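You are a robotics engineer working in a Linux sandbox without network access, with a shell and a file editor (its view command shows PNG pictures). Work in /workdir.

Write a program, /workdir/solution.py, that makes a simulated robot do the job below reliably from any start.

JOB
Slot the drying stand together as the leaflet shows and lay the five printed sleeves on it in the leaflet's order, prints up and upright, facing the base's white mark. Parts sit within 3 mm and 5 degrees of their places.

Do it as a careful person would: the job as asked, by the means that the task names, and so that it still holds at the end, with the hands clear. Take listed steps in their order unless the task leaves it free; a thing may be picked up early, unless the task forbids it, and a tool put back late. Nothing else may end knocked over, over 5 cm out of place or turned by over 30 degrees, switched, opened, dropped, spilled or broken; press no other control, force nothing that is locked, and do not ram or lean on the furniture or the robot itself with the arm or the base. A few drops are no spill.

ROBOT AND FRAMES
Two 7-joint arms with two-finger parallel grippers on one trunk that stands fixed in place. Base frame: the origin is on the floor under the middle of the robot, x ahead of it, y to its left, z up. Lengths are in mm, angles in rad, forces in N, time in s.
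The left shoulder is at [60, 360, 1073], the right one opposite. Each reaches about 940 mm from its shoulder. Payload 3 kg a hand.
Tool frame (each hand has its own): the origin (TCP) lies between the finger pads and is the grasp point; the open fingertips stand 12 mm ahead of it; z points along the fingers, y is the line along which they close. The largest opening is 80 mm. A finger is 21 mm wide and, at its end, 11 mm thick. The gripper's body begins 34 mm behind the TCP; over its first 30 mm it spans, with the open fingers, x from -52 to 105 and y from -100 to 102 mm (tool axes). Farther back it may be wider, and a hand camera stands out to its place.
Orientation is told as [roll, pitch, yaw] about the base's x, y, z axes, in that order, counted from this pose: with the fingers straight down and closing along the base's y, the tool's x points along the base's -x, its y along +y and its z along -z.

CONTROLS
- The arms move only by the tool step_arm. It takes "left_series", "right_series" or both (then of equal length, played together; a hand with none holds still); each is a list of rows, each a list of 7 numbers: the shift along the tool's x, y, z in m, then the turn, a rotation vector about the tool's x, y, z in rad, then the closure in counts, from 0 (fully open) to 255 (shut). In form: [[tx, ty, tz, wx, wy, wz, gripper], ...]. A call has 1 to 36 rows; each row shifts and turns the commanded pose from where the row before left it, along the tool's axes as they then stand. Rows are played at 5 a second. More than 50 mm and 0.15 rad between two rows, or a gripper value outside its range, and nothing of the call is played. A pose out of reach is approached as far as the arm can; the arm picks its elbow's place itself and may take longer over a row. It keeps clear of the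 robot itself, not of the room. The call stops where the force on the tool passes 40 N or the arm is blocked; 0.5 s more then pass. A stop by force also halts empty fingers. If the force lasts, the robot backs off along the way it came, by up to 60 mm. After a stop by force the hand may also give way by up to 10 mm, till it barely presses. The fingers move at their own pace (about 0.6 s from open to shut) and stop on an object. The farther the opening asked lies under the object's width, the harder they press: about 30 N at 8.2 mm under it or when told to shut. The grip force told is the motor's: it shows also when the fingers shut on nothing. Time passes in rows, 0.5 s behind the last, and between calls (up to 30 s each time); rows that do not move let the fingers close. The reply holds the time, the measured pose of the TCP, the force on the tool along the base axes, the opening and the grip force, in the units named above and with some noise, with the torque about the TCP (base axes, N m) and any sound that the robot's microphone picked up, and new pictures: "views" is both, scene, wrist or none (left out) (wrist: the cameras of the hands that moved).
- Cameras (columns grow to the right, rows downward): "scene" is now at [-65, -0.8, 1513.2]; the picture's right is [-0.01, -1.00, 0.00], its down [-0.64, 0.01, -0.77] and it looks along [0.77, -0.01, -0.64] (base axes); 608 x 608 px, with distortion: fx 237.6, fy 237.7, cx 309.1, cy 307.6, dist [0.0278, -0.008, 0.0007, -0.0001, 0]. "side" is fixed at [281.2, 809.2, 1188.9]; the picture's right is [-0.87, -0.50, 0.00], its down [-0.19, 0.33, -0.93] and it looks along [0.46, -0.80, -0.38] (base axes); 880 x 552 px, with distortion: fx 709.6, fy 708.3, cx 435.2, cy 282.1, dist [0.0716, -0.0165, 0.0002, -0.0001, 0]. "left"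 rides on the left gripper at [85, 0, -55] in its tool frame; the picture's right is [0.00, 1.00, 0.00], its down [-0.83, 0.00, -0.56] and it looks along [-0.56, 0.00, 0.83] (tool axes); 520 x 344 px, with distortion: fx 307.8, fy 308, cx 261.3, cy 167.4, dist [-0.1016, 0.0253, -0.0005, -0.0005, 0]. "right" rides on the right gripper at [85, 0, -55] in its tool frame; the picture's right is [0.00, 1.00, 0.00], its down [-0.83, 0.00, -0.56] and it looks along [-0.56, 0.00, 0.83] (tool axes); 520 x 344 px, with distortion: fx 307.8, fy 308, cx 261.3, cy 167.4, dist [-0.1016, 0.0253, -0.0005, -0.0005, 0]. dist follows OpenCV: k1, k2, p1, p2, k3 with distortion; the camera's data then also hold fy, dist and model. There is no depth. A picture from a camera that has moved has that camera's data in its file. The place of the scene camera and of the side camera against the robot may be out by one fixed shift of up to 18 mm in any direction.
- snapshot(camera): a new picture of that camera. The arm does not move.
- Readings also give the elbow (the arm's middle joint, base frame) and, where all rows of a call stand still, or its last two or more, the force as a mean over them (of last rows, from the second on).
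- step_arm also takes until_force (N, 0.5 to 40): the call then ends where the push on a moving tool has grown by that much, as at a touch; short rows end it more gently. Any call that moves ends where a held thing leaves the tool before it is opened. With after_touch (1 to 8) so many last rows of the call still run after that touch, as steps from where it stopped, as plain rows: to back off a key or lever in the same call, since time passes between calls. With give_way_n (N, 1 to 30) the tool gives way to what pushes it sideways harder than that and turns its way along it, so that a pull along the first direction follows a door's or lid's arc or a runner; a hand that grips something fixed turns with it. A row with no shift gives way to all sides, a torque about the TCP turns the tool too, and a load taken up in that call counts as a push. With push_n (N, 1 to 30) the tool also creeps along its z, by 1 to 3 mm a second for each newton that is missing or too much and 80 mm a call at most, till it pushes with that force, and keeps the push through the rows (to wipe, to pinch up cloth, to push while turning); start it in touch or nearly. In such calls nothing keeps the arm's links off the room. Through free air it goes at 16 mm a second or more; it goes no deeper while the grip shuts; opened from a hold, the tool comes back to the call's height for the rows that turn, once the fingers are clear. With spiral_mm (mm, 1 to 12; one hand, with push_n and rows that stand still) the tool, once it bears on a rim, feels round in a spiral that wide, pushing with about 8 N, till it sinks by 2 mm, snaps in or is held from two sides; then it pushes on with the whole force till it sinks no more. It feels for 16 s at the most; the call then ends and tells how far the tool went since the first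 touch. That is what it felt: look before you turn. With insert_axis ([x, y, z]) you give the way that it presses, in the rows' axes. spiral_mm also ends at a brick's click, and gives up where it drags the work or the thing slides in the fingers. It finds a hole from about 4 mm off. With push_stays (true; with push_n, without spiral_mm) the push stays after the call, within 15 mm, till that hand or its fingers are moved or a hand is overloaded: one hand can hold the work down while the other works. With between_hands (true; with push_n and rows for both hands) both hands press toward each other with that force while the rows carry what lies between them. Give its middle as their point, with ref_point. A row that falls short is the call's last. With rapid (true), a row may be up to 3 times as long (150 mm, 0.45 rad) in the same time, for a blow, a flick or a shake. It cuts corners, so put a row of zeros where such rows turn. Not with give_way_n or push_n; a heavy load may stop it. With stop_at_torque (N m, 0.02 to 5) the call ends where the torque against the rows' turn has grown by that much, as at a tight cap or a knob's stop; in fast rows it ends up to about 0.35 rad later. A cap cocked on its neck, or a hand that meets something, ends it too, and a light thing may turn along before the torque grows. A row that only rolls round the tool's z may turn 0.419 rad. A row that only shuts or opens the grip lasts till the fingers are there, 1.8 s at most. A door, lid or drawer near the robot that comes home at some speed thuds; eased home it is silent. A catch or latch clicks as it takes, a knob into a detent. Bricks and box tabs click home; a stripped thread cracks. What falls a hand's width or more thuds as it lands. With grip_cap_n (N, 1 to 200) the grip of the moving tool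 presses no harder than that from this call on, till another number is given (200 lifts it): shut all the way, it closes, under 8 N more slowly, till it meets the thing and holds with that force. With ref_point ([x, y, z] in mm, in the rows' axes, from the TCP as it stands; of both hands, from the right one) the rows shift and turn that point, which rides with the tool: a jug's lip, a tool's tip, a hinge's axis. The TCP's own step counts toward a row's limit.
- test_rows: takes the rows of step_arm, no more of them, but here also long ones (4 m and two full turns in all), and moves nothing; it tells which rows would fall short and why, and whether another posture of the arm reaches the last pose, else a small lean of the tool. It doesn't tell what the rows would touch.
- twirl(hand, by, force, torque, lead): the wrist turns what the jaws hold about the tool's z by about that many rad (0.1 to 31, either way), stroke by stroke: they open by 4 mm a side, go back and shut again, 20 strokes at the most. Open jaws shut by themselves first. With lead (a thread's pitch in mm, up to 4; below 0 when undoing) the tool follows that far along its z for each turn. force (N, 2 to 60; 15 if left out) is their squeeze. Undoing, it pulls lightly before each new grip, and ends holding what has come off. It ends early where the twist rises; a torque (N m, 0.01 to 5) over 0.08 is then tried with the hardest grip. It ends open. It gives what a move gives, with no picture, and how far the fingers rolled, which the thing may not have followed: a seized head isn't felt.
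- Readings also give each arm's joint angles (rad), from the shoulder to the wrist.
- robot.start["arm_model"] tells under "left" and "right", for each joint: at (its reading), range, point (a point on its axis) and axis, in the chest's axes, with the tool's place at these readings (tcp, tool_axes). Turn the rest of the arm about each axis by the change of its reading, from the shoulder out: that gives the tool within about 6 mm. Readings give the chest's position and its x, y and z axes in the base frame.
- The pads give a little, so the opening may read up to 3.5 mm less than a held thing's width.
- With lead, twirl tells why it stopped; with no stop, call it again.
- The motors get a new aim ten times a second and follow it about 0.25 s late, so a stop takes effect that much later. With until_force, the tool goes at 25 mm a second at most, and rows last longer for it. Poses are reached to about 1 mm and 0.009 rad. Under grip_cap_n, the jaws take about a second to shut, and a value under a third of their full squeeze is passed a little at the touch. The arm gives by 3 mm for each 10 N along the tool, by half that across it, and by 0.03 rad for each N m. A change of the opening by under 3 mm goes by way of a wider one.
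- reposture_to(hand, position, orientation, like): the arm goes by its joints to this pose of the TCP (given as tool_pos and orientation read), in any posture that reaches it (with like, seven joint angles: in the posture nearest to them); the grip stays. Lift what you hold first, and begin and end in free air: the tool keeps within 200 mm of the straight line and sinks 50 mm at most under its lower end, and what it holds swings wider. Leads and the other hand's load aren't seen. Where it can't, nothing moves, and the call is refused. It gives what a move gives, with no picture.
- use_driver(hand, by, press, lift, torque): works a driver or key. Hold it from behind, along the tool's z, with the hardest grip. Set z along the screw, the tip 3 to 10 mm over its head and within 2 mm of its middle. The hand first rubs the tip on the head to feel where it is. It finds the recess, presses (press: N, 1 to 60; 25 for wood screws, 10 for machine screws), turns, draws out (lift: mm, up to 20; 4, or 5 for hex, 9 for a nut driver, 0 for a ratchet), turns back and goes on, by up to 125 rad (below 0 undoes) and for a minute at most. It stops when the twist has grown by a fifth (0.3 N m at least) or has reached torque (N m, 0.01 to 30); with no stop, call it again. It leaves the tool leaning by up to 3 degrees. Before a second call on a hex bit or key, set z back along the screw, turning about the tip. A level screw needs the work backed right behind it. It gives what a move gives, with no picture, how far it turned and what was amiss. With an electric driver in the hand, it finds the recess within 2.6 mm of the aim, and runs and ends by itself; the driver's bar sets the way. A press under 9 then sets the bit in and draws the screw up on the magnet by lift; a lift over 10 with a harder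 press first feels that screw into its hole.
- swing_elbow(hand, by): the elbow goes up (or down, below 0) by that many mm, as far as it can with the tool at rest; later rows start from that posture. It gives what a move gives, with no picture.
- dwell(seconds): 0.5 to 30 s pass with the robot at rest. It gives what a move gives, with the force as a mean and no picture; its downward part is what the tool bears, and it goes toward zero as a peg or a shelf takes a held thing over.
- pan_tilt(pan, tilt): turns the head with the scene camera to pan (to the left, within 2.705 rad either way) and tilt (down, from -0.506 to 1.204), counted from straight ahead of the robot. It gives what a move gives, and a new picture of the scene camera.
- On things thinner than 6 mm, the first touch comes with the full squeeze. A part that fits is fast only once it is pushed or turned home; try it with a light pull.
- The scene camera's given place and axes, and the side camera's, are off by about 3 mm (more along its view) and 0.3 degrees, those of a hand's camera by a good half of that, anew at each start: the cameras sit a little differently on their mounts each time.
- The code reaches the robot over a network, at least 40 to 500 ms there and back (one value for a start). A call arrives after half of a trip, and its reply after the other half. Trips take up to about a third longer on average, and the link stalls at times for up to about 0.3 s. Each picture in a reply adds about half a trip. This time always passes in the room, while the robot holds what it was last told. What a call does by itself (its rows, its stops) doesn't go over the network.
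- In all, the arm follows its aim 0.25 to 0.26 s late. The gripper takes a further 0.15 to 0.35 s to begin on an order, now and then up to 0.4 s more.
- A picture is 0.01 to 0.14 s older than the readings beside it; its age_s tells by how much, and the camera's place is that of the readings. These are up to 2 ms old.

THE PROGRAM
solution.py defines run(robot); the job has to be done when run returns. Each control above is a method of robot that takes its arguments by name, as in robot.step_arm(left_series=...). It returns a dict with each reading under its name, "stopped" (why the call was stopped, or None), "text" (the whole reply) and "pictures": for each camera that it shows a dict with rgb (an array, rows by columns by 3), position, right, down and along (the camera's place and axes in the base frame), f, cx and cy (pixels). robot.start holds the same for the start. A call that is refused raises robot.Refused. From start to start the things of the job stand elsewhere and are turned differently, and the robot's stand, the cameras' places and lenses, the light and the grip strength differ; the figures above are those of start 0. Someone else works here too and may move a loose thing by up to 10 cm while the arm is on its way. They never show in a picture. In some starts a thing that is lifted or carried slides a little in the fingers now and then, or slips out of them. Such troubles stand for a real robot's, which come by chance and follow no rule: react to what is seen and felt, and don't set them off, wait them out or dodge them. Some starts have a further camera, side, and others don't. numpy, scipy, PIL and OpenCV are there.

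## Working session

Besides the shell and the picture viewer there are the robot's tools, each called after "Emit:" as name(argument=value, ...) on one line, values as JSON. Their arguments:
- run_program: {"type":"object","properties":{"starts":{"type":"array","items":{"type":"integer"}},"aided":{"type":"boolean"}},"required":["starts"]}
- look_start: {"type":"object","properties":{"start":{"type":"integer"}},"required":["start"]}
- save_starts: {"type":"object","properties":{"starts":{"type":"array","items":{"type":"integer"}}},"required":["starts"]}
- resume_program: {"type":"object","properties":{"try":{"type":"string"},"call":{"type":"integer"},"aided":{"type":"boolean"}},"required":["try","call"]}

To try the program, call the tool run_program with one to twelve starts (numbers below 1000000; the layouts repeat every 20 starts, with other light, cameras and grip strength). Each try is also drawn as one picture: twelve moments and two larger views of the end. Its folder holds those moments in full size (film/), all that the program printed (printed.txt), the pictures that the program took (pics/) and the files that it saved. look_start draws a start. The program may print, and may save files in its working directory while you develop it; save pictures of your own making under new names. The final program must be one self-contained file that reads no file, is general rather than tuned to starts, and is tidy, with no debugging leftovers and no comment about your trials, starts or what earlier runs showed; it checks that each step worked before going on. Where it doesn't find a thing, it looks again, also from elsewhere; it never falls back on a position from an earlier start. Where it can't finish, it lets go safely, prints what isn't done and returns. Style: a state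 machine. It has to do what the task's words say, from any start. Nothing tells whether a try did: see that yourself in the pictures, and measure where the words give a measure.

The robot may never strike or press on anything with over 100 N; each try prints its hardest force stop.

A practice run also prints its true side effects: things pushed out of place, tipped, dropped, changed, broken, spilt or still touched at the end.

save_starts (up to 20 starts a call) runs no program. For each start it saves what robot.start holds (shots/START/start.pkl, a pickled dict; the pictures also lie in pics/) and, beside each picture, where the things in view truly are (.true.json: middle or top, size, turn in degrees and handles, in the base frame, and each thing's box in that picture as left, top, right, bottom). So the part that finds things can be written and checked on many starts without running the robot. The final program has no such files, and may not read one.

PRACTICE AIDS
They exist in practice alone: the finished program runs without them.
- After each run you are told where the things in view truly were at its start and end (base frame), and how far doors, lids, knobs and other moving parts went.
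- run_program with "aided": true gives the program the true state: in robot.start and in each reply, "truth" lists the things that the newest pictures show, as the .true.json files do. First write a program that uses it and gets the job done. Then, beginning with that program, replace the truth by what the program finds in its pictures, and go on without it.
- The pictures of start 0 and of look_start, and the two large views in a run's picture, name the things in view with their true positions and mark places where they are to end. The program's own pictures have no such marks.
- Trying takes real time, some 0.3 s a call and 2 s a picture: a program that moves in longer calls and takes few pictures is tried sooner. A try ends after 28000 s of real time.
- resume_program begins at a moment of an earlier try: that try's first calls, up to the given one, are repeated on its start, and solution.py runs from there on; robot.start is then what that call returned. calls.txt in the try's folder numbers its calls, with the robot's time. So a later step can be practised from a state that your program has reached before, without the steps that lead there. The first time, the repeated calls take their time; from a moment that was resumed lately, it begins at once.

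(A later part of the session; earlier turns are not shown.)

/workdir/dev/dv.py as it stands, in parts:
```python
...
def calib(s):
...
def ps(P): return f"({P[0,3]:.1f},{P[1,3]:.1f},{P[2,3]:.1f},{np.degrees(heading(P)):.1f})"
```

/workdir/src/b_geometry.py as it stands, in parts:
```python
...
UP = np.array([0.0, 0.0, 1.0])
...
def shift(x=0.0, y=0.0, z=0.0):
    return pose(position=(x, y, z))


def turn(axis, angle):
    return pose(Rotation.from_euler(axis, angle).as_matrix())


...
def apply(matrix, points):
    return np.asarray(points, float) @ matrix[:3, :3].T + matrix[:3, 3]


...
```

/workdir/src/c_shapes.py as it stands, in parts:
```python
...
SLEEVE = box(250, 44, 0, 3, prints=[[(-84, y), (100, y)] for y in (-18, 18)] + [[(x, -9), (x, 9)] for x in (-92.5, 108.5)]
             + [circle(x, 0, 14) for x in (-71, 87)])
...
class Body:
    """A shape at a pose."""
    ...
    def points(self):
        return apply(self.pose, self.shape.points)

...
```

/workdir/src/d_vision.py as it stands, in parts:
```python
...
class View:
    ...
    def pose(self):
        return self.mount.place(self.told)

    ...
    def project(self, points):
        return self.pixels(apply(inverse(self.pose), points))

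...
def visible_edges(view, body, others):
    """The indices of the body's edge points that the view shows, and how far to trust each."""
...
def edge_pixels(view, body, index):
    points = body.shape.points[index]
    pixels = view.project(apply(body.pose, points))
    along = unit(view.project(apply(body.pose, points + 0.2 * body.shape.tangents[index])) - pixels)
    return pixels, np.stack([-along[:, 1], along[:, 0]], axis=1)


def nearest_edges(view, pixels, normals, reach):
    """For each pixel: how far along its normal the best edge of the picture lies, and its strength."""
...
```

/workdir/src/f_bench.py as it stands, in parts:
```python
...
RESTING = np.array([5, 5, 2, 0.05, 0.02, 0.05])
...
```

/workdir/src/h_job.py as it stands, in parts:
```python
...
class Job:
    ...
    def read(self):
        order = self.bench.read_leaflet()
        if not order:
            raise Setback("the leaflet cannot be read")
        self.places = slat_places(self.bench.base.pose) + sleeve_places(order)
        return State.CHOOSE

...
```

View /workdir/dev/m.png

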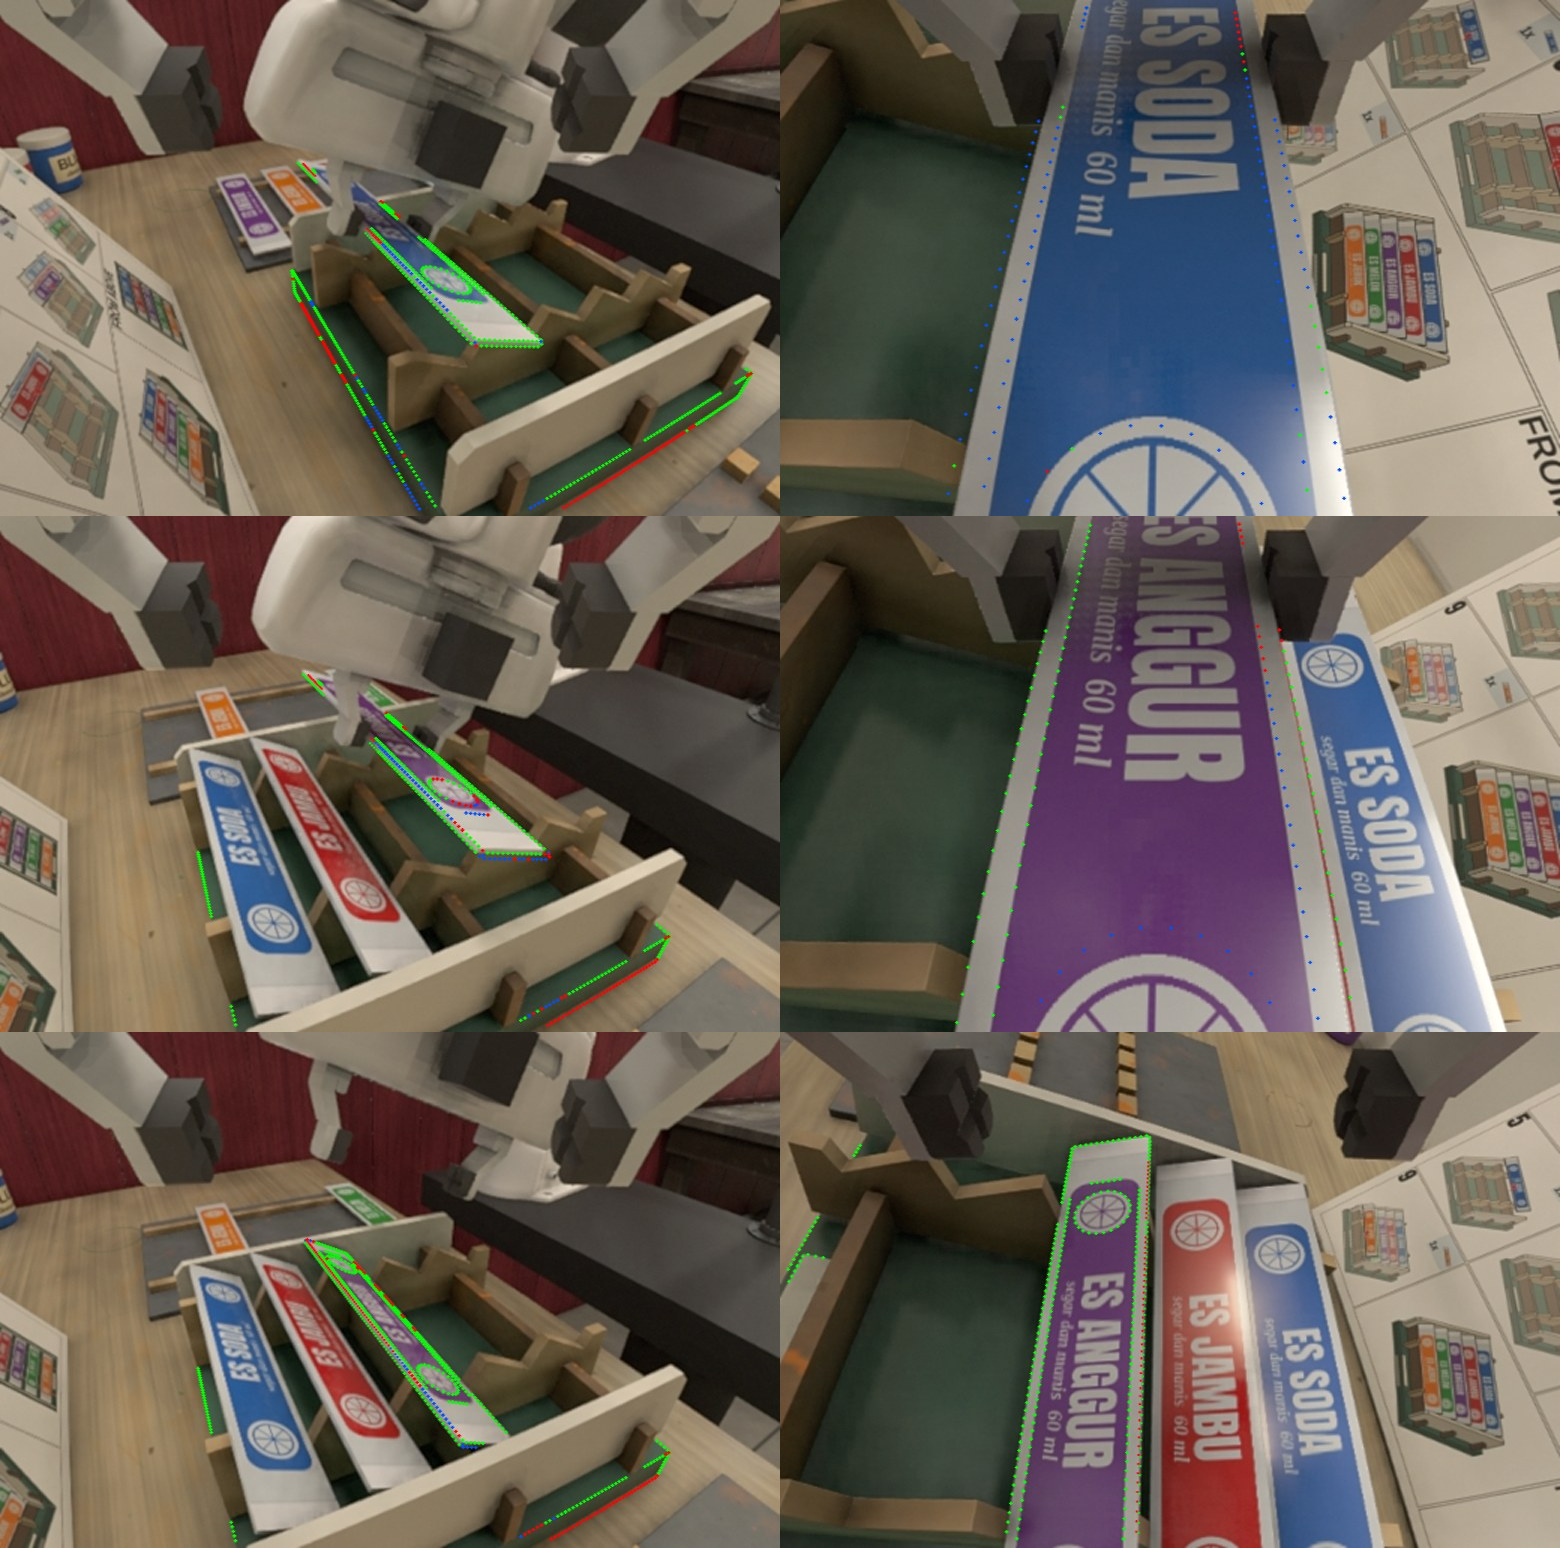

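```bash
cd /workdir; cat > /tmp/e2.py <<'E'
exec(open('/workdir/dev/dv.py').read())
from collections import defaultdict
acc=defaultdict(list)
def collect(views,b,others):
    sh=b.shape
    for v in views:
        idx,tr=visible_edges(v,b,others)
        if not len(idx): continue
        px,n=edge_pixels(v,b,idx); off,st=nearest_edges(v,px,n,3)
        # outward direction: first normal+second normal, or span for prints
        out=sh.normals[idx].sum(1); pr=np.all(sh.normals[idx,0]==sh.normals[idx,1],axis=1)
        t=sh.tangents[idx]; c=np.cross(t,UP); c*=np.sign((c@[1,1.01,0]))[:,None]
        for k,i in enumerate(idx):
            if tr[k]<.6 or st[k]<2*v.faint: continue
            P=sh.points[i]; row=[]
            for ax in np.eye(3): row.append(float((v.project(apply(b.pose,P+0.1*ax))-px[k])@n[k]/0.1))
            acc[(b.name,int(sh.edge[i]))].append((*row,off[k],*P))
for s in (2,7,13,18):
    V,base,T=calib(s); collect(V['base'],base,[])
    sl=[Body('sleeve',SLEEVE,shift(*t['centre'][:2],758)@turn('z',np.radians(t['yaw']))) for t in T if 'printed' in t['name']]
    for b in sl: fit(V['sleeves'],{b:RESTING},sl); collect(V['sleeves'],b,sl)
    print([ps(b.pose) for b in sl[:2]],[round(float(np.degrees(np.arccos(b.pose[2,2]))),1) for b in sl])
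for k in sorted(acc):
    a=np.array(acc[k])
    if len(a)<150: continue
    J,y=a[:,:3],a[:,3]; w=np.ones(len(y))
    for _ in range(5):
        d=np.linalg.solve((J*w[:,None]).T@J+np.eye(3)*3,(J*w[:,None]).T@y); w=1/(1+((y-J@d)/.4)**2)
    print(k,len(a),a[:,4:].mean(0).round(1),'shift',d.round(2))
E
python3 /tmp/e2.py
```

```text
['(600.4,-209.9,758.2,-95.0)', '(397.0,-192.4,758.0,-94.9)'] [0.7, 2.3, 0.6, 1.1, 1.3]
['(632.2,-362.8,757.6,-89.5)', '(427.9,-365.0,757.0,-89.3)'] [0.6, 2.0, 0.5, 0.9, 1.1]
['(617.3,-322.5,757.7,-87.2)', '(413.2,-332.4,757.3,-87.2)'] [0.7, 2.7, 0.6, 1.1, 1.9]
['(691.1,-280.4,758.2,-89.7)', '(487.0,-281.6,757.6,-89.6)'] [0.9, 1.7, 1.0, 0.8, 1.0]
('base', 6) 3822 [   2.7 -135.     0. ] shift [-0.    0.01 -0.06]
('base', 7) 3976 [  3.2 135.    0. ] shift [-0.    0.07 -0.07]
('base', 8) 3264 [148.   -4.6   0. ] shift [-0.06 -0.    0.05]
('base', 11) 3308 [-148.    -4.6    0. ] shift [0.08 0.   0.08]
('base', 12) 2224 [-0.1 94.9  0. ] shift [0.   0.21 0.26]
('base', 13) 162 [ 60.6 100.    0. ] shift [ 0.01 -0.   -0.09]
('base', 14) 2141 [ -0.2 105.1   0. ] shift [-0.   -0.16 -0.07]
('base', 15) 162 [-60.6 100.    0. ] shift [ 0.03 -0.   -0.03]
('base', 16) 2240 [ 0.  -5.1  0. ] shift [-0.    0.18 -0.09]
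('base', 17) 168 [60.6  0.   0. ] shift [ 0.01 -0.   -0.15]
('base', 18) 2240 [-0.   5.1  0. ] shift [ 0.   -0.11 -0.23]
('base', 19) 168 [-60.6  -0.    0. ] shift [-0.03  0.   -0.16]
('base', 20) 2120 [  -0.2 -105.1    0. ] shift [ 0.    0.23 -0.13]
('base', 21) 150 [  60.6 -100.     0. ] shift [-0.02  0.   -0.24]
('base', 22) 2189 [ -0.1 -94.9   0. ] shift [-0.  -0.2  0. ]
('base', 23) 150 [ -60.6 -100.     0. ] shift [-0.01  0.   -0.09]
('base', 24) 1374 [   0.4 -132.     0. ] shift [ 0.   -0.12  0.25]
('base', 25) 192 [  45. -125.    0.] shift [ 0.11 -0.    0.37]
('base', 26) 1544 [  -0.2 -118.     0. ] shift [-0.    0.01  0.22]
('base', 27) 195 [ -45. -125.    0.] shift [-0.17  0.    0.31]
('sleeve', 6) 1211 [ -0.7 -22.    3. ] shift [ 0.   -0.05  0.03]
('sleeve', 7) 5626 [-0. 22.  3.] shift [0.   0.   0.18]
('sleeve', 8) 957 [125.    0.1   3. ] shift [ 0.36  0.   -0.1 ]
('sleeve', 11) 934 [-125.     0.1    3. ] shift [ 0.11 -0.    0.04]
('sleeve', 12) 4614 [  7.6 -18.    3. ] shift [-0.    0.13 -0.07]
('sleeve', 13) 4852 [ 8.2 18.   3. ] shift [-0.   -0.21 -0.08]
('sleeve', 14) 466 [-92.5   0.1   3. ] shift [0.32 0.   0.08]
('sleeve', 15) 455 [108.5   0.    3. ] shift [-0.49  0.   -0.06]
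```

```bash
cd /workdir && wc -l src/*.py && cat src/a_head.py src/b_geometry.py src/c_shapes.py
```

```text
   16 src/a_head.py
   54 src/b_geometry.py
  183 src/c_shapes.py
  227 src/d_vision.py
  170 src/e_hand.py
  229 src/f_bench.py
   82 src/g_plan.py
  191 src/h_job.py
   56 src/z_debug.py
 1208 total
"""Builds the drying stand and lays the printed sleeves on it.

Every part has a small solid model.  Its pose comes from fitting the model's edges to the
pictures of the two hand cameras, which are first calibrated on the stand's base.  A state
machine picks, carries, seats and checks one part after the other, in the leaflet's order.
Lengths are in mm, angles in rad, poses are 4 x 4 matrices in the robot's base frame.
"""
import itertools
from collections import namedtuple
from enum import Enum

import cv2
import numpy as np
from scipy.fft import fft2, ifft2
from scipy.spatial.transform import Rotation

# ---------------------------------------------------------------------------- poses

UP = np.array([0.0, 0.0, 1.0])


def pose(rotation=np.eye(3), position=(0, 0, 0)):
    matrix = np.eye(4)
    matrix[:3, :3] = rotation
    matrix[:3, 3] = position
    return matrix


def shift(x=0.0, y=0.0, z=0.0):
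    return pose(position=(x, y, z))


def turn(axis, angle):
    return pose(Rotation.from_euler(axis, angle).as_matrix())


def inverse(matrix):
    return pose(matrix[:3, :3].T, -matrix[:3, :3].T @ matrix[:3, 3])


def apply(matrix, points):
    return np.asarray(points, float) @ matrix[:3, :3].T + matrix[:3, 3]


def from_twist(twist):
    return pose(Rotation.from_rotvec(twist[3:]).as_matrix(), twist[:3])


def to_twist(matrix):
    return np.r_[matrix[:3, 3], Rotation.from_matrix(matrix[:3, :3]).as_rotvec()]


def apart(first, second):
    """Distance and angle between two poses."""
    twist = to_twist(inverse(first) @ second)
    return np.linalg.norm(twist[:3]), np.linalg.norm(twist[3:])


def heading(matrix):
    return np.arctan2(matrix[1, 0], matrix[0, 0])


def unit(vectors):
    return vectors / np.maximum(np.linalg.norm(vectors, axis=-1, keepdims=True), 1e-9)


def wrap(angle):
    return (angle + np.pi) % (2 * np.pi) - np.pi


# ---------------------------------------------------------------------------- solid models

class Shape:
    """A counter-clockwise outline in the x-z plane, drawn out along y, with lines printed on top."""

    CELL, BORDER = 0.5, 40.0

    def __init__(self, outline, width, prints=(), spacing=3.0):
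        outline = np.array(outline, float)
        self.low = np.array([outline[:, 0].min(), -width / 2, outline[:, 1].min()])
        self.high = np.array([outline[:, 0].max(), width / 2, outline[:, 1].max()])
        self.middle, self.radius = (self.low + self.high) / 2, np.linalg.norm(self.high - self.low) / 2
        self._sample_edges(outline, width, prints, spacing)
        self._map_distances(outline)

    def _sample_edges(self, outline, width, prints, spacing):
        """Points on all edges, each with its two faces' normals and the spans of those faces."""
        corners = np.insert(outline, 1, 0.0, axis=1)
        runs = np.roll(corners, -1, axis=0) - corners
        normals = unit(np.cross(runs, [0.0, 1.0, 0.0])) * -1
        across = np.array([0.0, 1.0, 0.0])
        depth = min(20.0, self.high[2] - self.low[2])
        edges = []
        for i, (corner, run, normal) in enumerate(zip(corners, runs, normals)):
            for side in (-across, across):
                edges.append((corner + side * width / 2, run, normal, side, -side * width, -normal * depth))
            edges.append((corner - across * width / 2, across * width, normal, normals[i - 1], run, -runs[i - 1]))
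        for line in prints:
            line = np.insert(np.array(line, float), 2, self.high[2], axis=1)
            for start, run in zip(line[:-1], np.diff(line, axis=0)):
                span = 20 * unit(np.cross(run, UP))
                edges.append((start, run, UP, UP, span, -span))
        rows = []
        for index, (start, run, *faces) in enumerate(edges):
            count = int(np.linalg.norm(run) / spacing + 0.3)
            rows += [np.r_[index, start + run * (k + 0.5) / count, unit(run), np.ravel(faces)] for k in range(count)]
        rows = np.array(rows)
        self.edge = rows[:, 0].astype(int)
        self.points, self.tangents = rows[:, 1:4], rows[:, 4:7]
        self.normals, self.spans = rows[:, 7:13].reshape(-1, 2, 3), rows[:, 13:19].reshape(-1, 2, 3)

    def top(self, x):
        """Height of the outline above a place along it."""
        column = self.distances[:, int(round((x - self.origin[0]) / self.CELL))]
        return self.origin[1] + self.CELL * np.flatnonzero(column <= 0).max()

    def _map_distances(self, outline):
        self.origin = self.low[::2] - self.BORDER
        size = ((self.high[::2] + self.BORDER - self.origin) / self.CELL).astype(int) + 1
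        inside = np.zeros(size[::-1], np.uint8)
        cv2.fillPoly(inside, [np.round((outline - self.origin) / self.CELL).astype(np.int32)], 1)
        outer, inner = (cv2.distanceTransform(mask, cv2.DIST_L2, 5) for mask in (1 - inside, inside))
        self.distances = (outer - np.maximum(inner - 1, 0)) * self.CELL

    def distance(self, points):
        """Signed distance of points in the shape's frame from its surface."""
        cell = np.round((points[..., ::2] - self.origin) / self.CELL).astype(int)
        rows, columns = self.distances.shape
        mapped = np.clip(cell, 0, (columns - 1, rows - 1))
        flat = self.distances[mapped[..., 1], mapped[..., 0]] + self.CELL * np.abs(cell - mapped).max(axis=-1)
        side = np.abs(points[..., 1]) - self.high[1]
        return np.where((flat > 0) & (side > 0), np.hypot(flat, side), np.maximum(flat, side))

    def hides(self, eye, points, margin):
        """Which lines of sight from the eye to the points pass the shape nearer than the margin."""
        runs = eye - points
        runs = np.where(np.abs(runs) < 1e-6, 1e-6, runs)
        first, second = (self.low - margin - points) / runs, (self.high + margin - points) / runs
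        enter = np.maximum(np.minimum(first, second).max(axis=1), 0.0)
        leave = np.minimum(np.maximum(first, second).min(axis=1), 1.0)
        hidden = enter < leave
        if hidden.any():
            along = enter[hidden, None] + (leave - enter)[hidden, None] * np.linspace(0.02, 0.98, 20)
            probes = points[hidden, None] + along[..., None] * runs[hidden, None]
            hidden[hidden] = self.distance(probes).min(axis=1) < margin
        return hidden


def box(length, width, bottom, top, **options):
    half = length / 2
    return Shape([(-half, bottom), (half, bottom), (half, top), (-half, top)], width, **options)


def rectangle(x, y, length, width):
    corners = ((-1, -1), (1, -1), (1, 1), (-1, 1), (-1, -1))
    return [(x + i * length / 2, y + j * width / 2) for i, j in corners]


def circle(x, y, radius):
    return [(x + radius * np.cos(a), y + radius * np.sin(a)) for a in np.linspace(0, 2 * np.pi, 25)]


def notches(places, level, depth):
    """Outline points of chamfered notches, cut upward (depth > 0) or downward from an edge."""
    way = np.sign(depth)
    profile = ((-7.1, 0), (-5.1, 2 * way), (-5.1, depth), (5.1, depth), (5.1, 2 * way), (7.1, 0))
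    return [(x + way * along, level + up) for x in places for along, up in profile]


SLAT_THICKNESS = 9.0
SLOTS = (100.0, 0.0, -100.0)
TAB_DEPTH = 11.5
VALLEYS = 84.7 - 50.0 * np.arange(5)
VALLEY_HEIGHT = 33.5
SLOPE = np.radians(30)
BASE_HEIGHT = 27.0
MARK = (0.0, -125.0, 90.0, 14.0)

BASE = box(296, 270, -BASE_HEIGHT, 0, prints=[rectangle(0, y, 121.2, 10.2) for y in SLOTS] + [rectangle(*MARK)])
BEARER = Shape([(-148, TAB_DEPTH), (-60, TAB_DEPTH), (-60, 1.5), (-58.5, 0), (58.5, 0), (60, 1.5), (60, TAB_DEPTH),
                (148, TAB_DEPTH), (148, 47.5), *notches((133, 70, -70, -133), 47.5, -16), (-148, 47.5)], SLAT_THICKNESS)
RAIL = Shape([(-135, 0), *notches(SLOTS[::-1], 0, 12), (135, 0), (135, 55.5), (122.8, 55.5),
              *[point for x in VALLEYS[:-1] for point in ((x, VALLEY_HEIGHT), (x - 12.5, VALLEY_HEIGHT + 21.65))],
              (VALLEYS[-1], VALLEY_HEIGHT), (-121.8, 44.7), (-135, 44.7)], SLAT_THICKNESS)
GUARD = Shape([(-135, 0), *notches(SLOTS[::-1], 0, 12), (135, 0), (135, 48), (127, 56), (-127, 56), (-135, 48)],
              SLAT_THICKNESS)
SLEEVE = box(250, 44, 0, 3, prints=[[(-84, y), (100, y)] for y in (-18, 18)] + [[(x, -9), (x, 9)] for x in (-92.5, 108.5)]
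             + [circle(x, 0, 14) for x in (-71, 87)])
PANEL = (125.0, -101.0, 78.0, 68.0)
LEAFLET = box(420, 297, -3, 0, prints=[rectangle(*PANEL)], spacing=8)
LEAFLET_LEAN = np.radians(62)


class Body:
    """A shape at a pose."""

    def __init__(self, name, shape, place):
        self.name, self.shape, self.pose = name, shape, place

    @property
    def middle(self):
        return apply(self.pose, self.shape.middle)

    @property
    def points(self):
        return apply(self.pose, self.shape.points)

    def at(self, place):
        return Body(self.name, self.shape, place)

    def distance(self, points):
        return self.shape.distance(apply(inverse(self.pose), points))

    def hides(self, eye, points, margin):
        back = inverse(self.pose)
        return self.shape.hides(apply(back, eye), apply(back, points), margin)


class Cluster:
    """The shape of bodies that move as one, in the frame of the first."""

    def __init__(self, bodies):
        self.members = [body.at(inverse(bodies[0].pose) @ body.pose) for body in bodies]
        self.points = np.vstack([member.points for member in self.members])
        self.tangents, self.normals, self.spans = (
            np.concatenate([getattr(member.shape, name) @ member.pose[:3, :3].T for member in self.members])
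            for name in ("tangents", "normals", "spans"))

    def hides(self, eye, points, margin):
        return np.any([member.hides(eye, points, margin) for member in self.members], axis=0)


FINGER = Shape([(0, 12), (0, -36), (32, -36), (32, -32), (11, 12)], 21)
PALM = Shape([(-24, -34), (-32, -64), (-32, -104), (32, -104), (32, -64), (24, -34)], 204, spacing=8)
WRIST = box(100, 100, -290, -104, spacing=8)
HAND_BOX = box(26, 30, -80, -34, spacing=8)
HAND_CAMERA = box(36, 30, -84, -46, spacing=8)


def gripper(tool, opening):
    """The solids of a hand at a tool pose; the hand's own camera comes last."""
    fingers = [Body("finger", FINGER, tool @ turn("z", side * np.pi / 2) @ shift(opening / 2)) for side in (-1, 1)]
    return fingers + [Body("palm", PALM, tool), Body("wrist", WRIST, tool), Body("box", HAND_BOX, tool @ shift(-40)),
                      Body("camera", HAND_CAMERA, tool @ shift(88))]


def gap(bodies, others):
    """The least distance between two groups of bodies."""
    pairs = [(a, b) for a in bodies for b in others
             if a.distance(b.middle) < b.shape.radius + 30 and b.distance(a.middle) < a.shape.radius + 30]
    return min([30.0] + [min(a.distance(b.points).min(), b.distance(a.points).min()) for a, b in pairs])
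```

```bash
cd /workdir && cat src/d_vision.py
```

```text
# ---------------------------------------------------------------------------- pictures and model fitting

def sample(image, pixels):
    flat = pixels.reshape(-1, 2).astype(np.float32)
    padded = np.vstack([flat, np.zeros((-len(flat) % 1024, 2), np.float32)]).reshape(-1, 1024, 2)
    values = cv2.remap(image, padded, None, cv2.INTER_LINEAR, borderMode=cv2.BORDER_REPLICATE)
    return values.reshape(padded.shape[0] * 1024, -1)[:len(flat)].reshape(*pixels.shape[:-1], -1)


class Mount:
    """A camera's two fixed errors: a bias of its told place in the base frame, and its seat on the mount."""

    PLAY = np.array([3.0, 3.0, 3.0, 0.006, 0.006, 0.006])

    def __init__(self):
        self.bias, self.seat = np.eye(4), np.eye(4)

    def place(self, told):
        return pose(self.bias[:3, :3].T @ told[:3, :3], told[:3, 3] - self.bias[:3, 3]) @ self.seat


class View:
    """A picture with its lens, its place and the robot's solids that stand in the way."""

    def __init__(self, picture, mount, blockers=()):
        self.mount, self.blockers = mount, list(blockers)
        axes = np.column_stack([picture["right"], picture["down"], picture["along"]])
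        self.told = pose(Rotation.from_matrix(axes).as_matrix(), picture["position"])
        self.focal = np.array([picture["f"], picture.get("fy", picture["f"])])
        self.centre = np.array([picture["cx"], picture["cy"]])
        self.lens = np.array(picture.get("dist", np.zeros(5)), float)
        self.rgb = np.asarray(picture["rgb"], np.float32)
        self.size = np.array(self.rgb.shape[1::-1])
        smooth = cv2.GaussianBlur(self.rgb, (0, 0), 0.6)
        self.slopes = [cv2.Sobel(smooth, cv2.CV_32F, 1 - k, k, scale=1 / 8) for k in (0, 1)]
        self.faint = 0.8 + 2.0 * np.percentile(np.linalg.norm(self.slopes[0], axis=2), 30)

    @property
    def pose(self):
        return self.mount.place(self.told)

    def pixels(self, seen):
        """Pixels of points given in the camera's frame."""
        depth = np.maximum(seen[..., 2], 1.0)
        x, y = np.clip(seen[..., 0] / depth, -1.8, 1.8), np.clip(seen[..., 1] / depth, -1.8, 1.8)
        k1, k2, p1, p2, k3 = self.lens
        r2 = x * x + y * y
        radial = 1 + r2 * (k1 + r2 * (k2 + r2 * k3))
        bent = [x * radial + 2 * p1 * x * y + p2 * (r2 + 2 * x * x), y * radial + p1 * (r2 + 2 * y * y) + 2 * p2 * x * y]
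        return np.stack(bent, axis=-1) * self.focal + self.centre

    def project(self, points):
        return self.pixels(apply(inverse(self.pose), points))

    def shows(self, pixels, border=4):
        return np.all((pixels > border) & (pixels < self.size - 1 - border), axis=-1)

    def rays(self, pixels):
        matrix = np.array([[self.focal[0], 0, self.centre[0]], [0, self.focal[1], self.centre[1]], [0, 0, 1]])
        flat = cv2.undistortPoints(np.reshape(pixels, (-1, 1, 2)).astype(float), matrix, self.lens).reshape(-1, 2)
        return unit(np.c_[flat, np.ones(len(flat))] @ self.pose[:3, :3].T)

    def on_level(self, pixels, height):
        rays, eye = self.rays(pixels), self.pose[:3, 3]
        return eye + rays * ((height - eye[2]) / np.minimum(rays[:, 2], -1e-3))[:, None]

    def clear(self, points, others=()):
        """Which points lie in the picture with nothing known in front of them."""
        free = self.shows(self.project(points))
        for bodies, margin in ((others, 1.2), (self.blockers, 4.0)):
            for body in bodies:
                free[free] = ~body.hides(self.pose[:3, 3], points[free], margin)
        return free

    def contrast(self, pixels, normals):
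        """Strength of the picture's edges that run square to the normals."""
        along_x, along_y = (sample(slope, pixels) for slope in self.slopes)
        square = along_x * normals[..., :1] + along_y * normals[..., 1:]
        slanted = along_y * normals[..., :1] - along_x * normals[..., 1:]
        return np.maximum(np.linalg.norm(square, axis=-1) - 0.5 * np.linalg.norm(slanted, axis=-1), 0)


def visible_edges(view, body, others):
    """The indices of the body's edge points that the view shows, and how far to trust each."""
    shape = body.shape
    eye = apply(inverse(body.pose), view.pose[:3, 3])
    facing = np.einsum("nkj,nj->nk", shape.normals, eye - shape.points) > 0
    index = np.flatnonzero(facing.any(axis=1))
    index = index[view.clear(apply(body.pose, shape.points[index]), [b for b in others if b is not body])]
    index = index[~shape.hides(eye, shape.points[index] + 0.6 * shape.normals[index].sum(axis=1), 0.0)]
    pixels, normals = edge_pixels(view, body, index)
    far_sides = view.project(apply(body.pose, shape.points[index, None] + shape.spans[index]))
    breadth = np.abs(np.einsum("nkj,nj->nk", far_sides - pixels[:, None], normals))
    breadth = np.where(facing[index], breadth, 99.0).min(axis=1)
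    return index, np.clip((breadth - 1.5) / 3.0, 0.15, 1.0)


def edge_pixels(view, body, index):
    points = body.shape.points[index]
    pixels = view.project(apply(body.pose, points))
    along = unit(view.project(apply(body.pose, points + 0.2 * body.shape.tangents[index])) - pixels)
    return pixels, np.stack([-along[:, 1], along[:, 0]], axis=1)


def nearest_edges(view, pixels, normals, reach):
    """For each pixel: how far along its normal the best edge of the picture lies, and its strength."""
    steps = np.arange(-reach - 0.5, reach + 0.51, 0.5)
    line = pixels[:, None] + steps[:, None] * normals[:, None]
    along = np.stack([-normals[:, 1], normals[:, 0]], axis=1)[:, None]
    strength = np.mean([view.contrast(line + k * along, normals[:, None]) for k in (-1, 0, 1)], axis=0)
    before, here, after = strength[:, :-2], strength[:, 1:-1], strength[:, 2:]
    merit = np.sqrt(here) * ((here >= before) & (here > after)) * np.exp(-(steps[1:-1] / reach) ** 2)
    best = np.arange(len(pixels)), merit.argmax(axis=1)
    bend = np.minimum(before[best] - 2 * here[best] + after[best], -1e-6)
    offset = steps[1:-1][best[1]] + np.clip(0.25 * (before[best] - after[best]) / bend, -0.5, 0.5)
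    return offset, np.where(merit[best] > 0, here[best], 0.0)


def fit(views, freedoms, others=(), mounts=(), reaches=(4, 3, 2, 2)):
    """Moves bodies, and the seats of the given mounts, till the models' edges meet the pictures'.

    freedoms gives, for each body, how far it may be off along and about its own axes.
    """
    bodies = list(freedoms)
    scene = bodies + [body for body in others if body not in bodies]
    anchors = [body.pose.copy() for body in bodies] + [np.eye(4)] * len(mounts)
    spread = np.concatenate([*freedoms.values(), *[Mount.PLAY] * len(mounts)])
    stiffness = 1 / np.maximum(spread, 1e-5) ** 2
    for reach in reaches:
        matches = []
        for view, (slot, body) in itertools.product(views, enumerate(bodies)):
            index, trust = visible_edges(view, body, scene)
            if len(index):
                pixels, normals = edge_pixels(view, body, index)
                offset, strength = nearest_edges(view, pixels, normals, reach)
                trust = trust * np.clip((strength - view.faint) / (3 * view.faint), 0, 1)
                matches.append((view, slot, body.shape.points[index], pixels + offset[:, None] * normals, normals, trust))
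        for _ in range(3):
            places = [body.pose for body in bodies] + [mount.seat for mount in mounts]
            drift = np.concatenate([to_twist(inverse(a) @ b) for a, b in zip(anchors, places)])
            matrix, pull = np.diag(stiffness), -stiffness * drift
            for view, slot, points, found, normals, trust in matches:
                relative = inverse(view.pose) @ bodies[slot].pose
                seen = apply(relative, points)
                pixels = view.pixels(seen)
                miss = np.sum((found - pixels) * normals, axis=1)
                rate = np.stack([np.sum((view.pixels(seen + 0.01 * axis) - pixels) * normals, axis=1) / 0.01
                                 for axis in np.eye(3)], axis=1)
                local = rate @ relative[:3, :3]
                rows = np.zeros((len(points), len(spread)))
                rows[:, 6 * slot:6 * slot + 6] = np.c_[local, np.cross(points, local)]
                if view.mount in mounts:
                    column = 6 * (len(bodies) + mounts.index(view.mount))
                    rows[:, column:column + 6] = -np.c_[rate, np.cross(seen, rate)]
                weight = trust / (1 + (miss / (0.25 * reach)) ** 2) ** 2
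                matrix += rows.T @ (rows * weight[:, None])
                pull += rows.T @ (weight * miss)
            steps = np.linalg.solve(matrix, pull).reshape(-1, 6)
            for body, step in zip(bodies, steps):
                body.pose = body.pose @ from_twist(step)
            for mount, step in zip(mounts, steps[len(bodies):]):
                mount.seat = mount.seat @ from_twist(step)
    return np.sqrt(np.diag(np.linalg.inv(matrix))).reshape(-1, 6)


def agreement(views, body, others=()):
    """The share of the body's visible edges that the pictures bear out, and how many points that rests on."""
    met = total = 0.0
    for view in views:
        index, trust = visible_edges(view, body, others)
        if len(index):
            offset, strength = nearest_edges(view, *edge_pixels(view, body, index), 2)
            met += np.sum(trust * (np.abs(offset) < 0.9) * (strength > view.faint))
            total += trust.sum()
    return met / max(total, 1.0), total


def direction_field(view, frame, grid, level, cell):
    """The picture's edges as they would lie on a level of the frame: doubled angles of up to unit length."""
    points = apply(frame, np.dstack([grid, np.full(grid.shape[:2], level)]))
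    pixels = view.project(points)
    middle = len(grid) // 2
    stride = np.linalg.norm(pixels[middle, middle] - pixels[middle - 1, middle - 1]) / np.sqrt(2)
    flat = sample(cv2.GaussianBlur(view.rgb, (0, 0), float(np.clip(0.5 * stride, 0.4, 4.0))), pixels)
    slope = cv2.Sobel(flat, cv2.CV_32F, 1, 0, scale=1 / 8) + 1j * cv2.Sobel(flat, cv2.CV_32F, 0, 1, scale=1 / 8)
    field = np.sum(slope * slope, axis=2)
    return field / (np.abs(field) + (2 * view.faint + 4) ** 2) * view.shows(pixels, 2)


def search(views, body, frame, reach, angles, cell, count=8):
    """The likeliest poses of a body that may have slid in the frame's x-y plane and turned about its z."""
    shape, rest = body.shape, inverse(frame) @ body.pose
    eyes = [apply(inverse(body.pose), view.pose[:3, 3]) for view in views]
    facing = np.mean([np.einsum("nkj,nj->nk", shape.normals, eye - shape.points) > 0 for eye in eyes], axis=0) > 0.4
    outward = (shape.normals @ rest[2, :3]) * np.sign(apply(inverse(frame), views[0].pose[:3, 3])[2]) > 0.3
    tangents = shape.tangents @ rest[:3, :3].T
    used = (facing & outward).any(axis=1) & (np.abs(tangents[:, 2]) < 0.6)
    points, tangents = apply(rest, shape.points[used]), tangents[used]
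    places, directions = points[:, 0] + 1j * points[:, 1], unit(tangents[:, :2]) @ [1j, -1]
    crossing = np.abs(shape.tangents[used, 0]) < 0.5
    weights = np.where(crossing, np.sqrt(np.clip(np.sum(~crossing) / max(np.sum(crossing), 1), 1, 9)), 1.0)
    levels = np.round(points[:, 2] / (3 * cell)).astype(int)

    size = cv2.getOptimalDFTSize(int(2 * (reach + np.abs(places).max()) / cell) + 2)
    steps = (np.arange(size) - size // 2) * cell
    grid = np.dstack(np.meshgrid(steps, steps))
    spectra = {level: fft2(sum(direction_field(view, frame, grid, points[levels == level, 2].mean(), cell)
                               for view in views).astype(np.complex64)) for level in set(levels)}
    best, best_angle = np.full((size, size), -np.inf, np.float32), np.zeros((size, size))
    for angle in angles:
        turned, total = places * np.exp(1j * angle) / cell, 0
        rows, columns = np.round(turned.imag).astype(int), np.round(turned.real).astype(int)
        marks = weights * (directions * np.exp(1j * angle)) ** 2
        for level, spectrum in spectra.items():
            kernel, here = np.zeros((size, size), np.complex64), levels == level
            np.add.at(kernel, (rows[here], columns[here]), marks[here])
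            total = total + spectrum * np.conj(fft2(kernel))
        score = ifft2(total).real
        best_angle[score > best] = angle
        best = np.maximum(best, score)
    best[np.linalg.norm(grid, axis=2) > reach] = -np.inf
    peaks = np.flatnonzero((best == cv2.dilate(best, np.ones((5, 5)))) & (best > 0))
    peaks = peaks[np.argsort(-best.flat[peaks])[:count]]
    return [(best.flat[i] / weights.sum() / len(views),
             frame @ shift(*grid.reshape(-1, 2)[i]) @ turn("z", best_angle.flat[i]) @ rest) for i in peaks]
```

```bash
cd /workdir && cat src/e_hand.py
```

```text
# ---------------------------------------------------------------------------- arms

FINGERS_DOWN = turn("y", np.pi)
CAMERA = shift(85, 0, -55) @ turn("y", -0.598) @ turn("z", np.pi / 2)
UPPER_ARM, FOREARM, WRIST_OFFSET, HAND_LENGTH = 326.6, 392.7, 88.0, 207.0
STRETCH = 708.0
HAND_BALLS = np.array([(0, -32, -12, 28), (0, 32, -12, 28), (0, -68, -69, 48), (0, 0, -69, 48), (0, 68, -69, 48),
                       (88, 0, -65, 32), (60, 0, -100, 32), (-40, 0, -57, 28),
                       (0, 0, -135, 55), (0, 0, -200, 58), (0, 0, -265, 55)], float)


class Setback(Exception):
    """A step has not worked."""


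def raised(place, by):
    return shift(z=by) @ place


def vantage(target, azimuth, elevation, distance):
    """The tool pose whose camera looks at a point from that way and that far."""
    camera = shift(*target) @ turn("z", azimuth) @ turn("y", np.pi / 2 + elevation) @ turn("z", np.pi / 2)
    return camera @ shift(z=-distance) @ inverse(CAMERA)


def ball_gap(first, second):
    spans = np.linalg.norm(first[:, None, :3] - second[None, :, :3], axis=2)
    return (spans - first[:, None, 3] - second[None, :, 3]).min()


class Hand:
    """One arm with its gripper and camera.  Both hands share one dict of the newest readings."""

    def __init__(self, robot, name, readings):
        self.robot, self.name, self.readings = robot, name, readings
        self.side = 1 if name == "left" else -1
        self.shoulder = np.array(readings["chest position"]) + [60, 360 * self.side, 0]
        self.mount, self.aim, self.width = Mount(), self.tool, self.opening
        self.home = shift(400, 480 * self.side, 1050) @ FINGERS_DOWN
        self.load = self.hold = None

    @property
    def tool(self):
        lean = Rotation.from_euler("xyz", self.readings[self.name + "_orientation"]).as_matrix()
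        return pose(lean, self.readings[self.name + "_tool_pos"]) @ FINGERS_DOWN

    @property
    def opening(self):
        return self.readings[self.name + "_opening"]

    @property
    def force(self):
        return np.array(self.readings[self.name + "_force"])

    @property
    def holding(self):
        return self.load is not None and abs(self.opening + 1 - 2 * self.load.shape.high[1]) < 3.5

    def bearing(self, point):
        return np.arctan2(point[1] - self.shoulder[1], point[0] - self.shoulder[0])

    def wrist(self, tool):
        flange = apply(tool, [0, 0, -HAND_LENGTH])
        back = self.shoulder - flange
        return flange + WRIST_OFFSET * unit(back - (back @ tool[:3, 2]) * tool[:3, 2])

    def attitude(self, tool):
        """The tool's heading, counted the way that the last joint can turn, and its lean."""
        rotation = Rotation.from_matrix((tool @ FINGERS_DOWN)[:3, :3])
        spin = 2 * np.arctan2(*rotation.as_quat()[2:])
        middle = self.bearing(self.wrist(tool)) - self.side * np.pi / 4
        return middle + wrap(spin - middle), (Rotation.from_euler("z", -spin) * rotation).as_rotvec()

    def slack(self, tool):
        """How far within its reach the arm is at a pose, in mm."""
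        wrist = self.wrist(tool)
        span = np.linalg.norm(wrist - self.shoulder)
        spin = self.attitude(tool)[0] - self.bearing(wrist) + self.side * np.pi / 4
        return min(STRETCH - span, span - 240, wrist[0] - 150, 200 * (2.7 - abs(spin)))

    def balls(self, tool):
        """Balls that wrap the hand and the forearm at a pose."""
        wrist = self.wrist(tool)
        span = min(np.linalg.norm(wrist - self.shoulder), UPPER_ARM + FOREARM - 1)
        way = unit(wrist - self.shoulder)
        along = (span ** 2 + UPPER_ARM ** 2 - FOREARM ** 2) / (2 * span)
        elbow = self.shoulder + along * way + np.sqrt(max(UPPER_ARM ** 2 - along ** 2, 0)) * unit(UP - way[2] * way)
        forearm = [np.r_[wrist + share * (elbow - wrist), 72] for share in (0, 0.25, 0.5, 0.75)]
        return np.vstack([np.c_[apply(tool, HAND_BALLS[:, :3]), HAND_BALLS[:, 3]], forearm])

    def path(self, stations, stride=40.0, swing=0.12):
        """Poses that lead from the last order through the stations."""
        poses = [self.aim]
        for goal in stations:
            start = poses[-1]
            first, last = (np.r_[tool[:3, 3], np.hstack(self.attitude(tool))] for tool in (start, goal))
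            change = last - first
            count = max(np.linalg.norm(change[:3]) / stride, (abs(change[3]) + np.linalg.norm(change[4:])) / swing, 1)
            for point in np.linspace(first, last, int(np.ceil(count)) + 1)[1:]:
                poses.append(shift(*point[:3]) @ turn("z", point[3]) @ from_twist(np.r_[0, 0, 0, point[4:]])
                             @ FINGERS_DOWN)
        return poses

    def rows(self, poses):
        closure = int(np.clip(round((80 - self.width) * 255 / 80), 0, 255))
        steps = [to_twist(inverse(a) @ b) / [1000, 1000, 1000, 1, 1, 1] for a, b in zip(poses, poses[1:])]
        return [[*map(float, step), closure] for step in steps]

    def can_follow(self, stations):
        rows = self.rows(self.path(stations, 300.0, 0.8))
        return "every row is in reach" in self.robot.test_rows(**{self.name + "_series": rows[:36]})["text"]

    def play(self, poses, views="none", **options):
        """Runs through the poses and tells why the arm stopped short, if it did."""
        rows = self.rows(poses)
        for first in range(0, len(rows), 36):
            reply = self.robot.step_arm(**{self.name + "_series": rows[first:first + 36]}, views=views, **options)
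            self.readings.update(reply)
            if reply["stopped"]:
                break
        debug.played(self, poses, options, reply)  # dbg
        # The arm's own idea of its aim drifts over long moves; after short ones the readings count for less.
        trust = 1.0 if reply["stopped"] else min(apart(poses[0], poses[-1])[0] / 60, 1.0)
        self.aim = poses[-1]
        self.trust_readings(trust)
        if self.load is not None:
            self.load.pose = self.tool @ self.hold
        return reply["stopped"]

    def trust_readings(self, share):
        self.aim = self.aim @ from_twist(share * to_twist(inverse(self.aim) @ self.tool))

    def move(self, *stations, stride=40.0):
        stopped = self.play(self.path(stations, stride))
        if self.load is not None and not self.holding:
            raise Setback(f"the {self.load.name} has left the fingers")
        if stopped or apart(self.tool, stations[-1])[0] > 12:
            raise Setback(f"the {self.name} arm has not arrived: {stopped}")

    def settle(self, goal, within):
        """Goes to a pose and corrects what the readings show to be left over."""
        for _ in range(5):
            self.move(goal, stride=15)
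            distance, angle = apart(self.tool, goal)
            if distance < within and angle < within / 130:
                break
            self.trust_readings(0.6)

    def feel(self, goal, force, stride=3.0):
        """Creeps toward a pose till it is there or meets something; tells whether it met something."""
        return bool(self.play(self.path([goal], stride, 0.03), until_force=force))

    def jaws(self, width):
        self.width = width
        self.play([self.aim] * 4)

    def grasp(self, body, squeeze):
        self.jaws(max(2 * body.shape.high[1] - squeeze, 0))
        self.load, self.hold = body, inverse(self.tool) @ body.pose

    def release(self, width):
        self.load = None
        self.jaws(width)

    def look(self, other):
        self.play([self.aim] * 2, views="wrist")
        blockers = gripper(self.tool, self.opening)[:2] + gripper(other.tool, other.opening)
        return View(self.readings["pictures"][self.name], self.mount, blockers)
```

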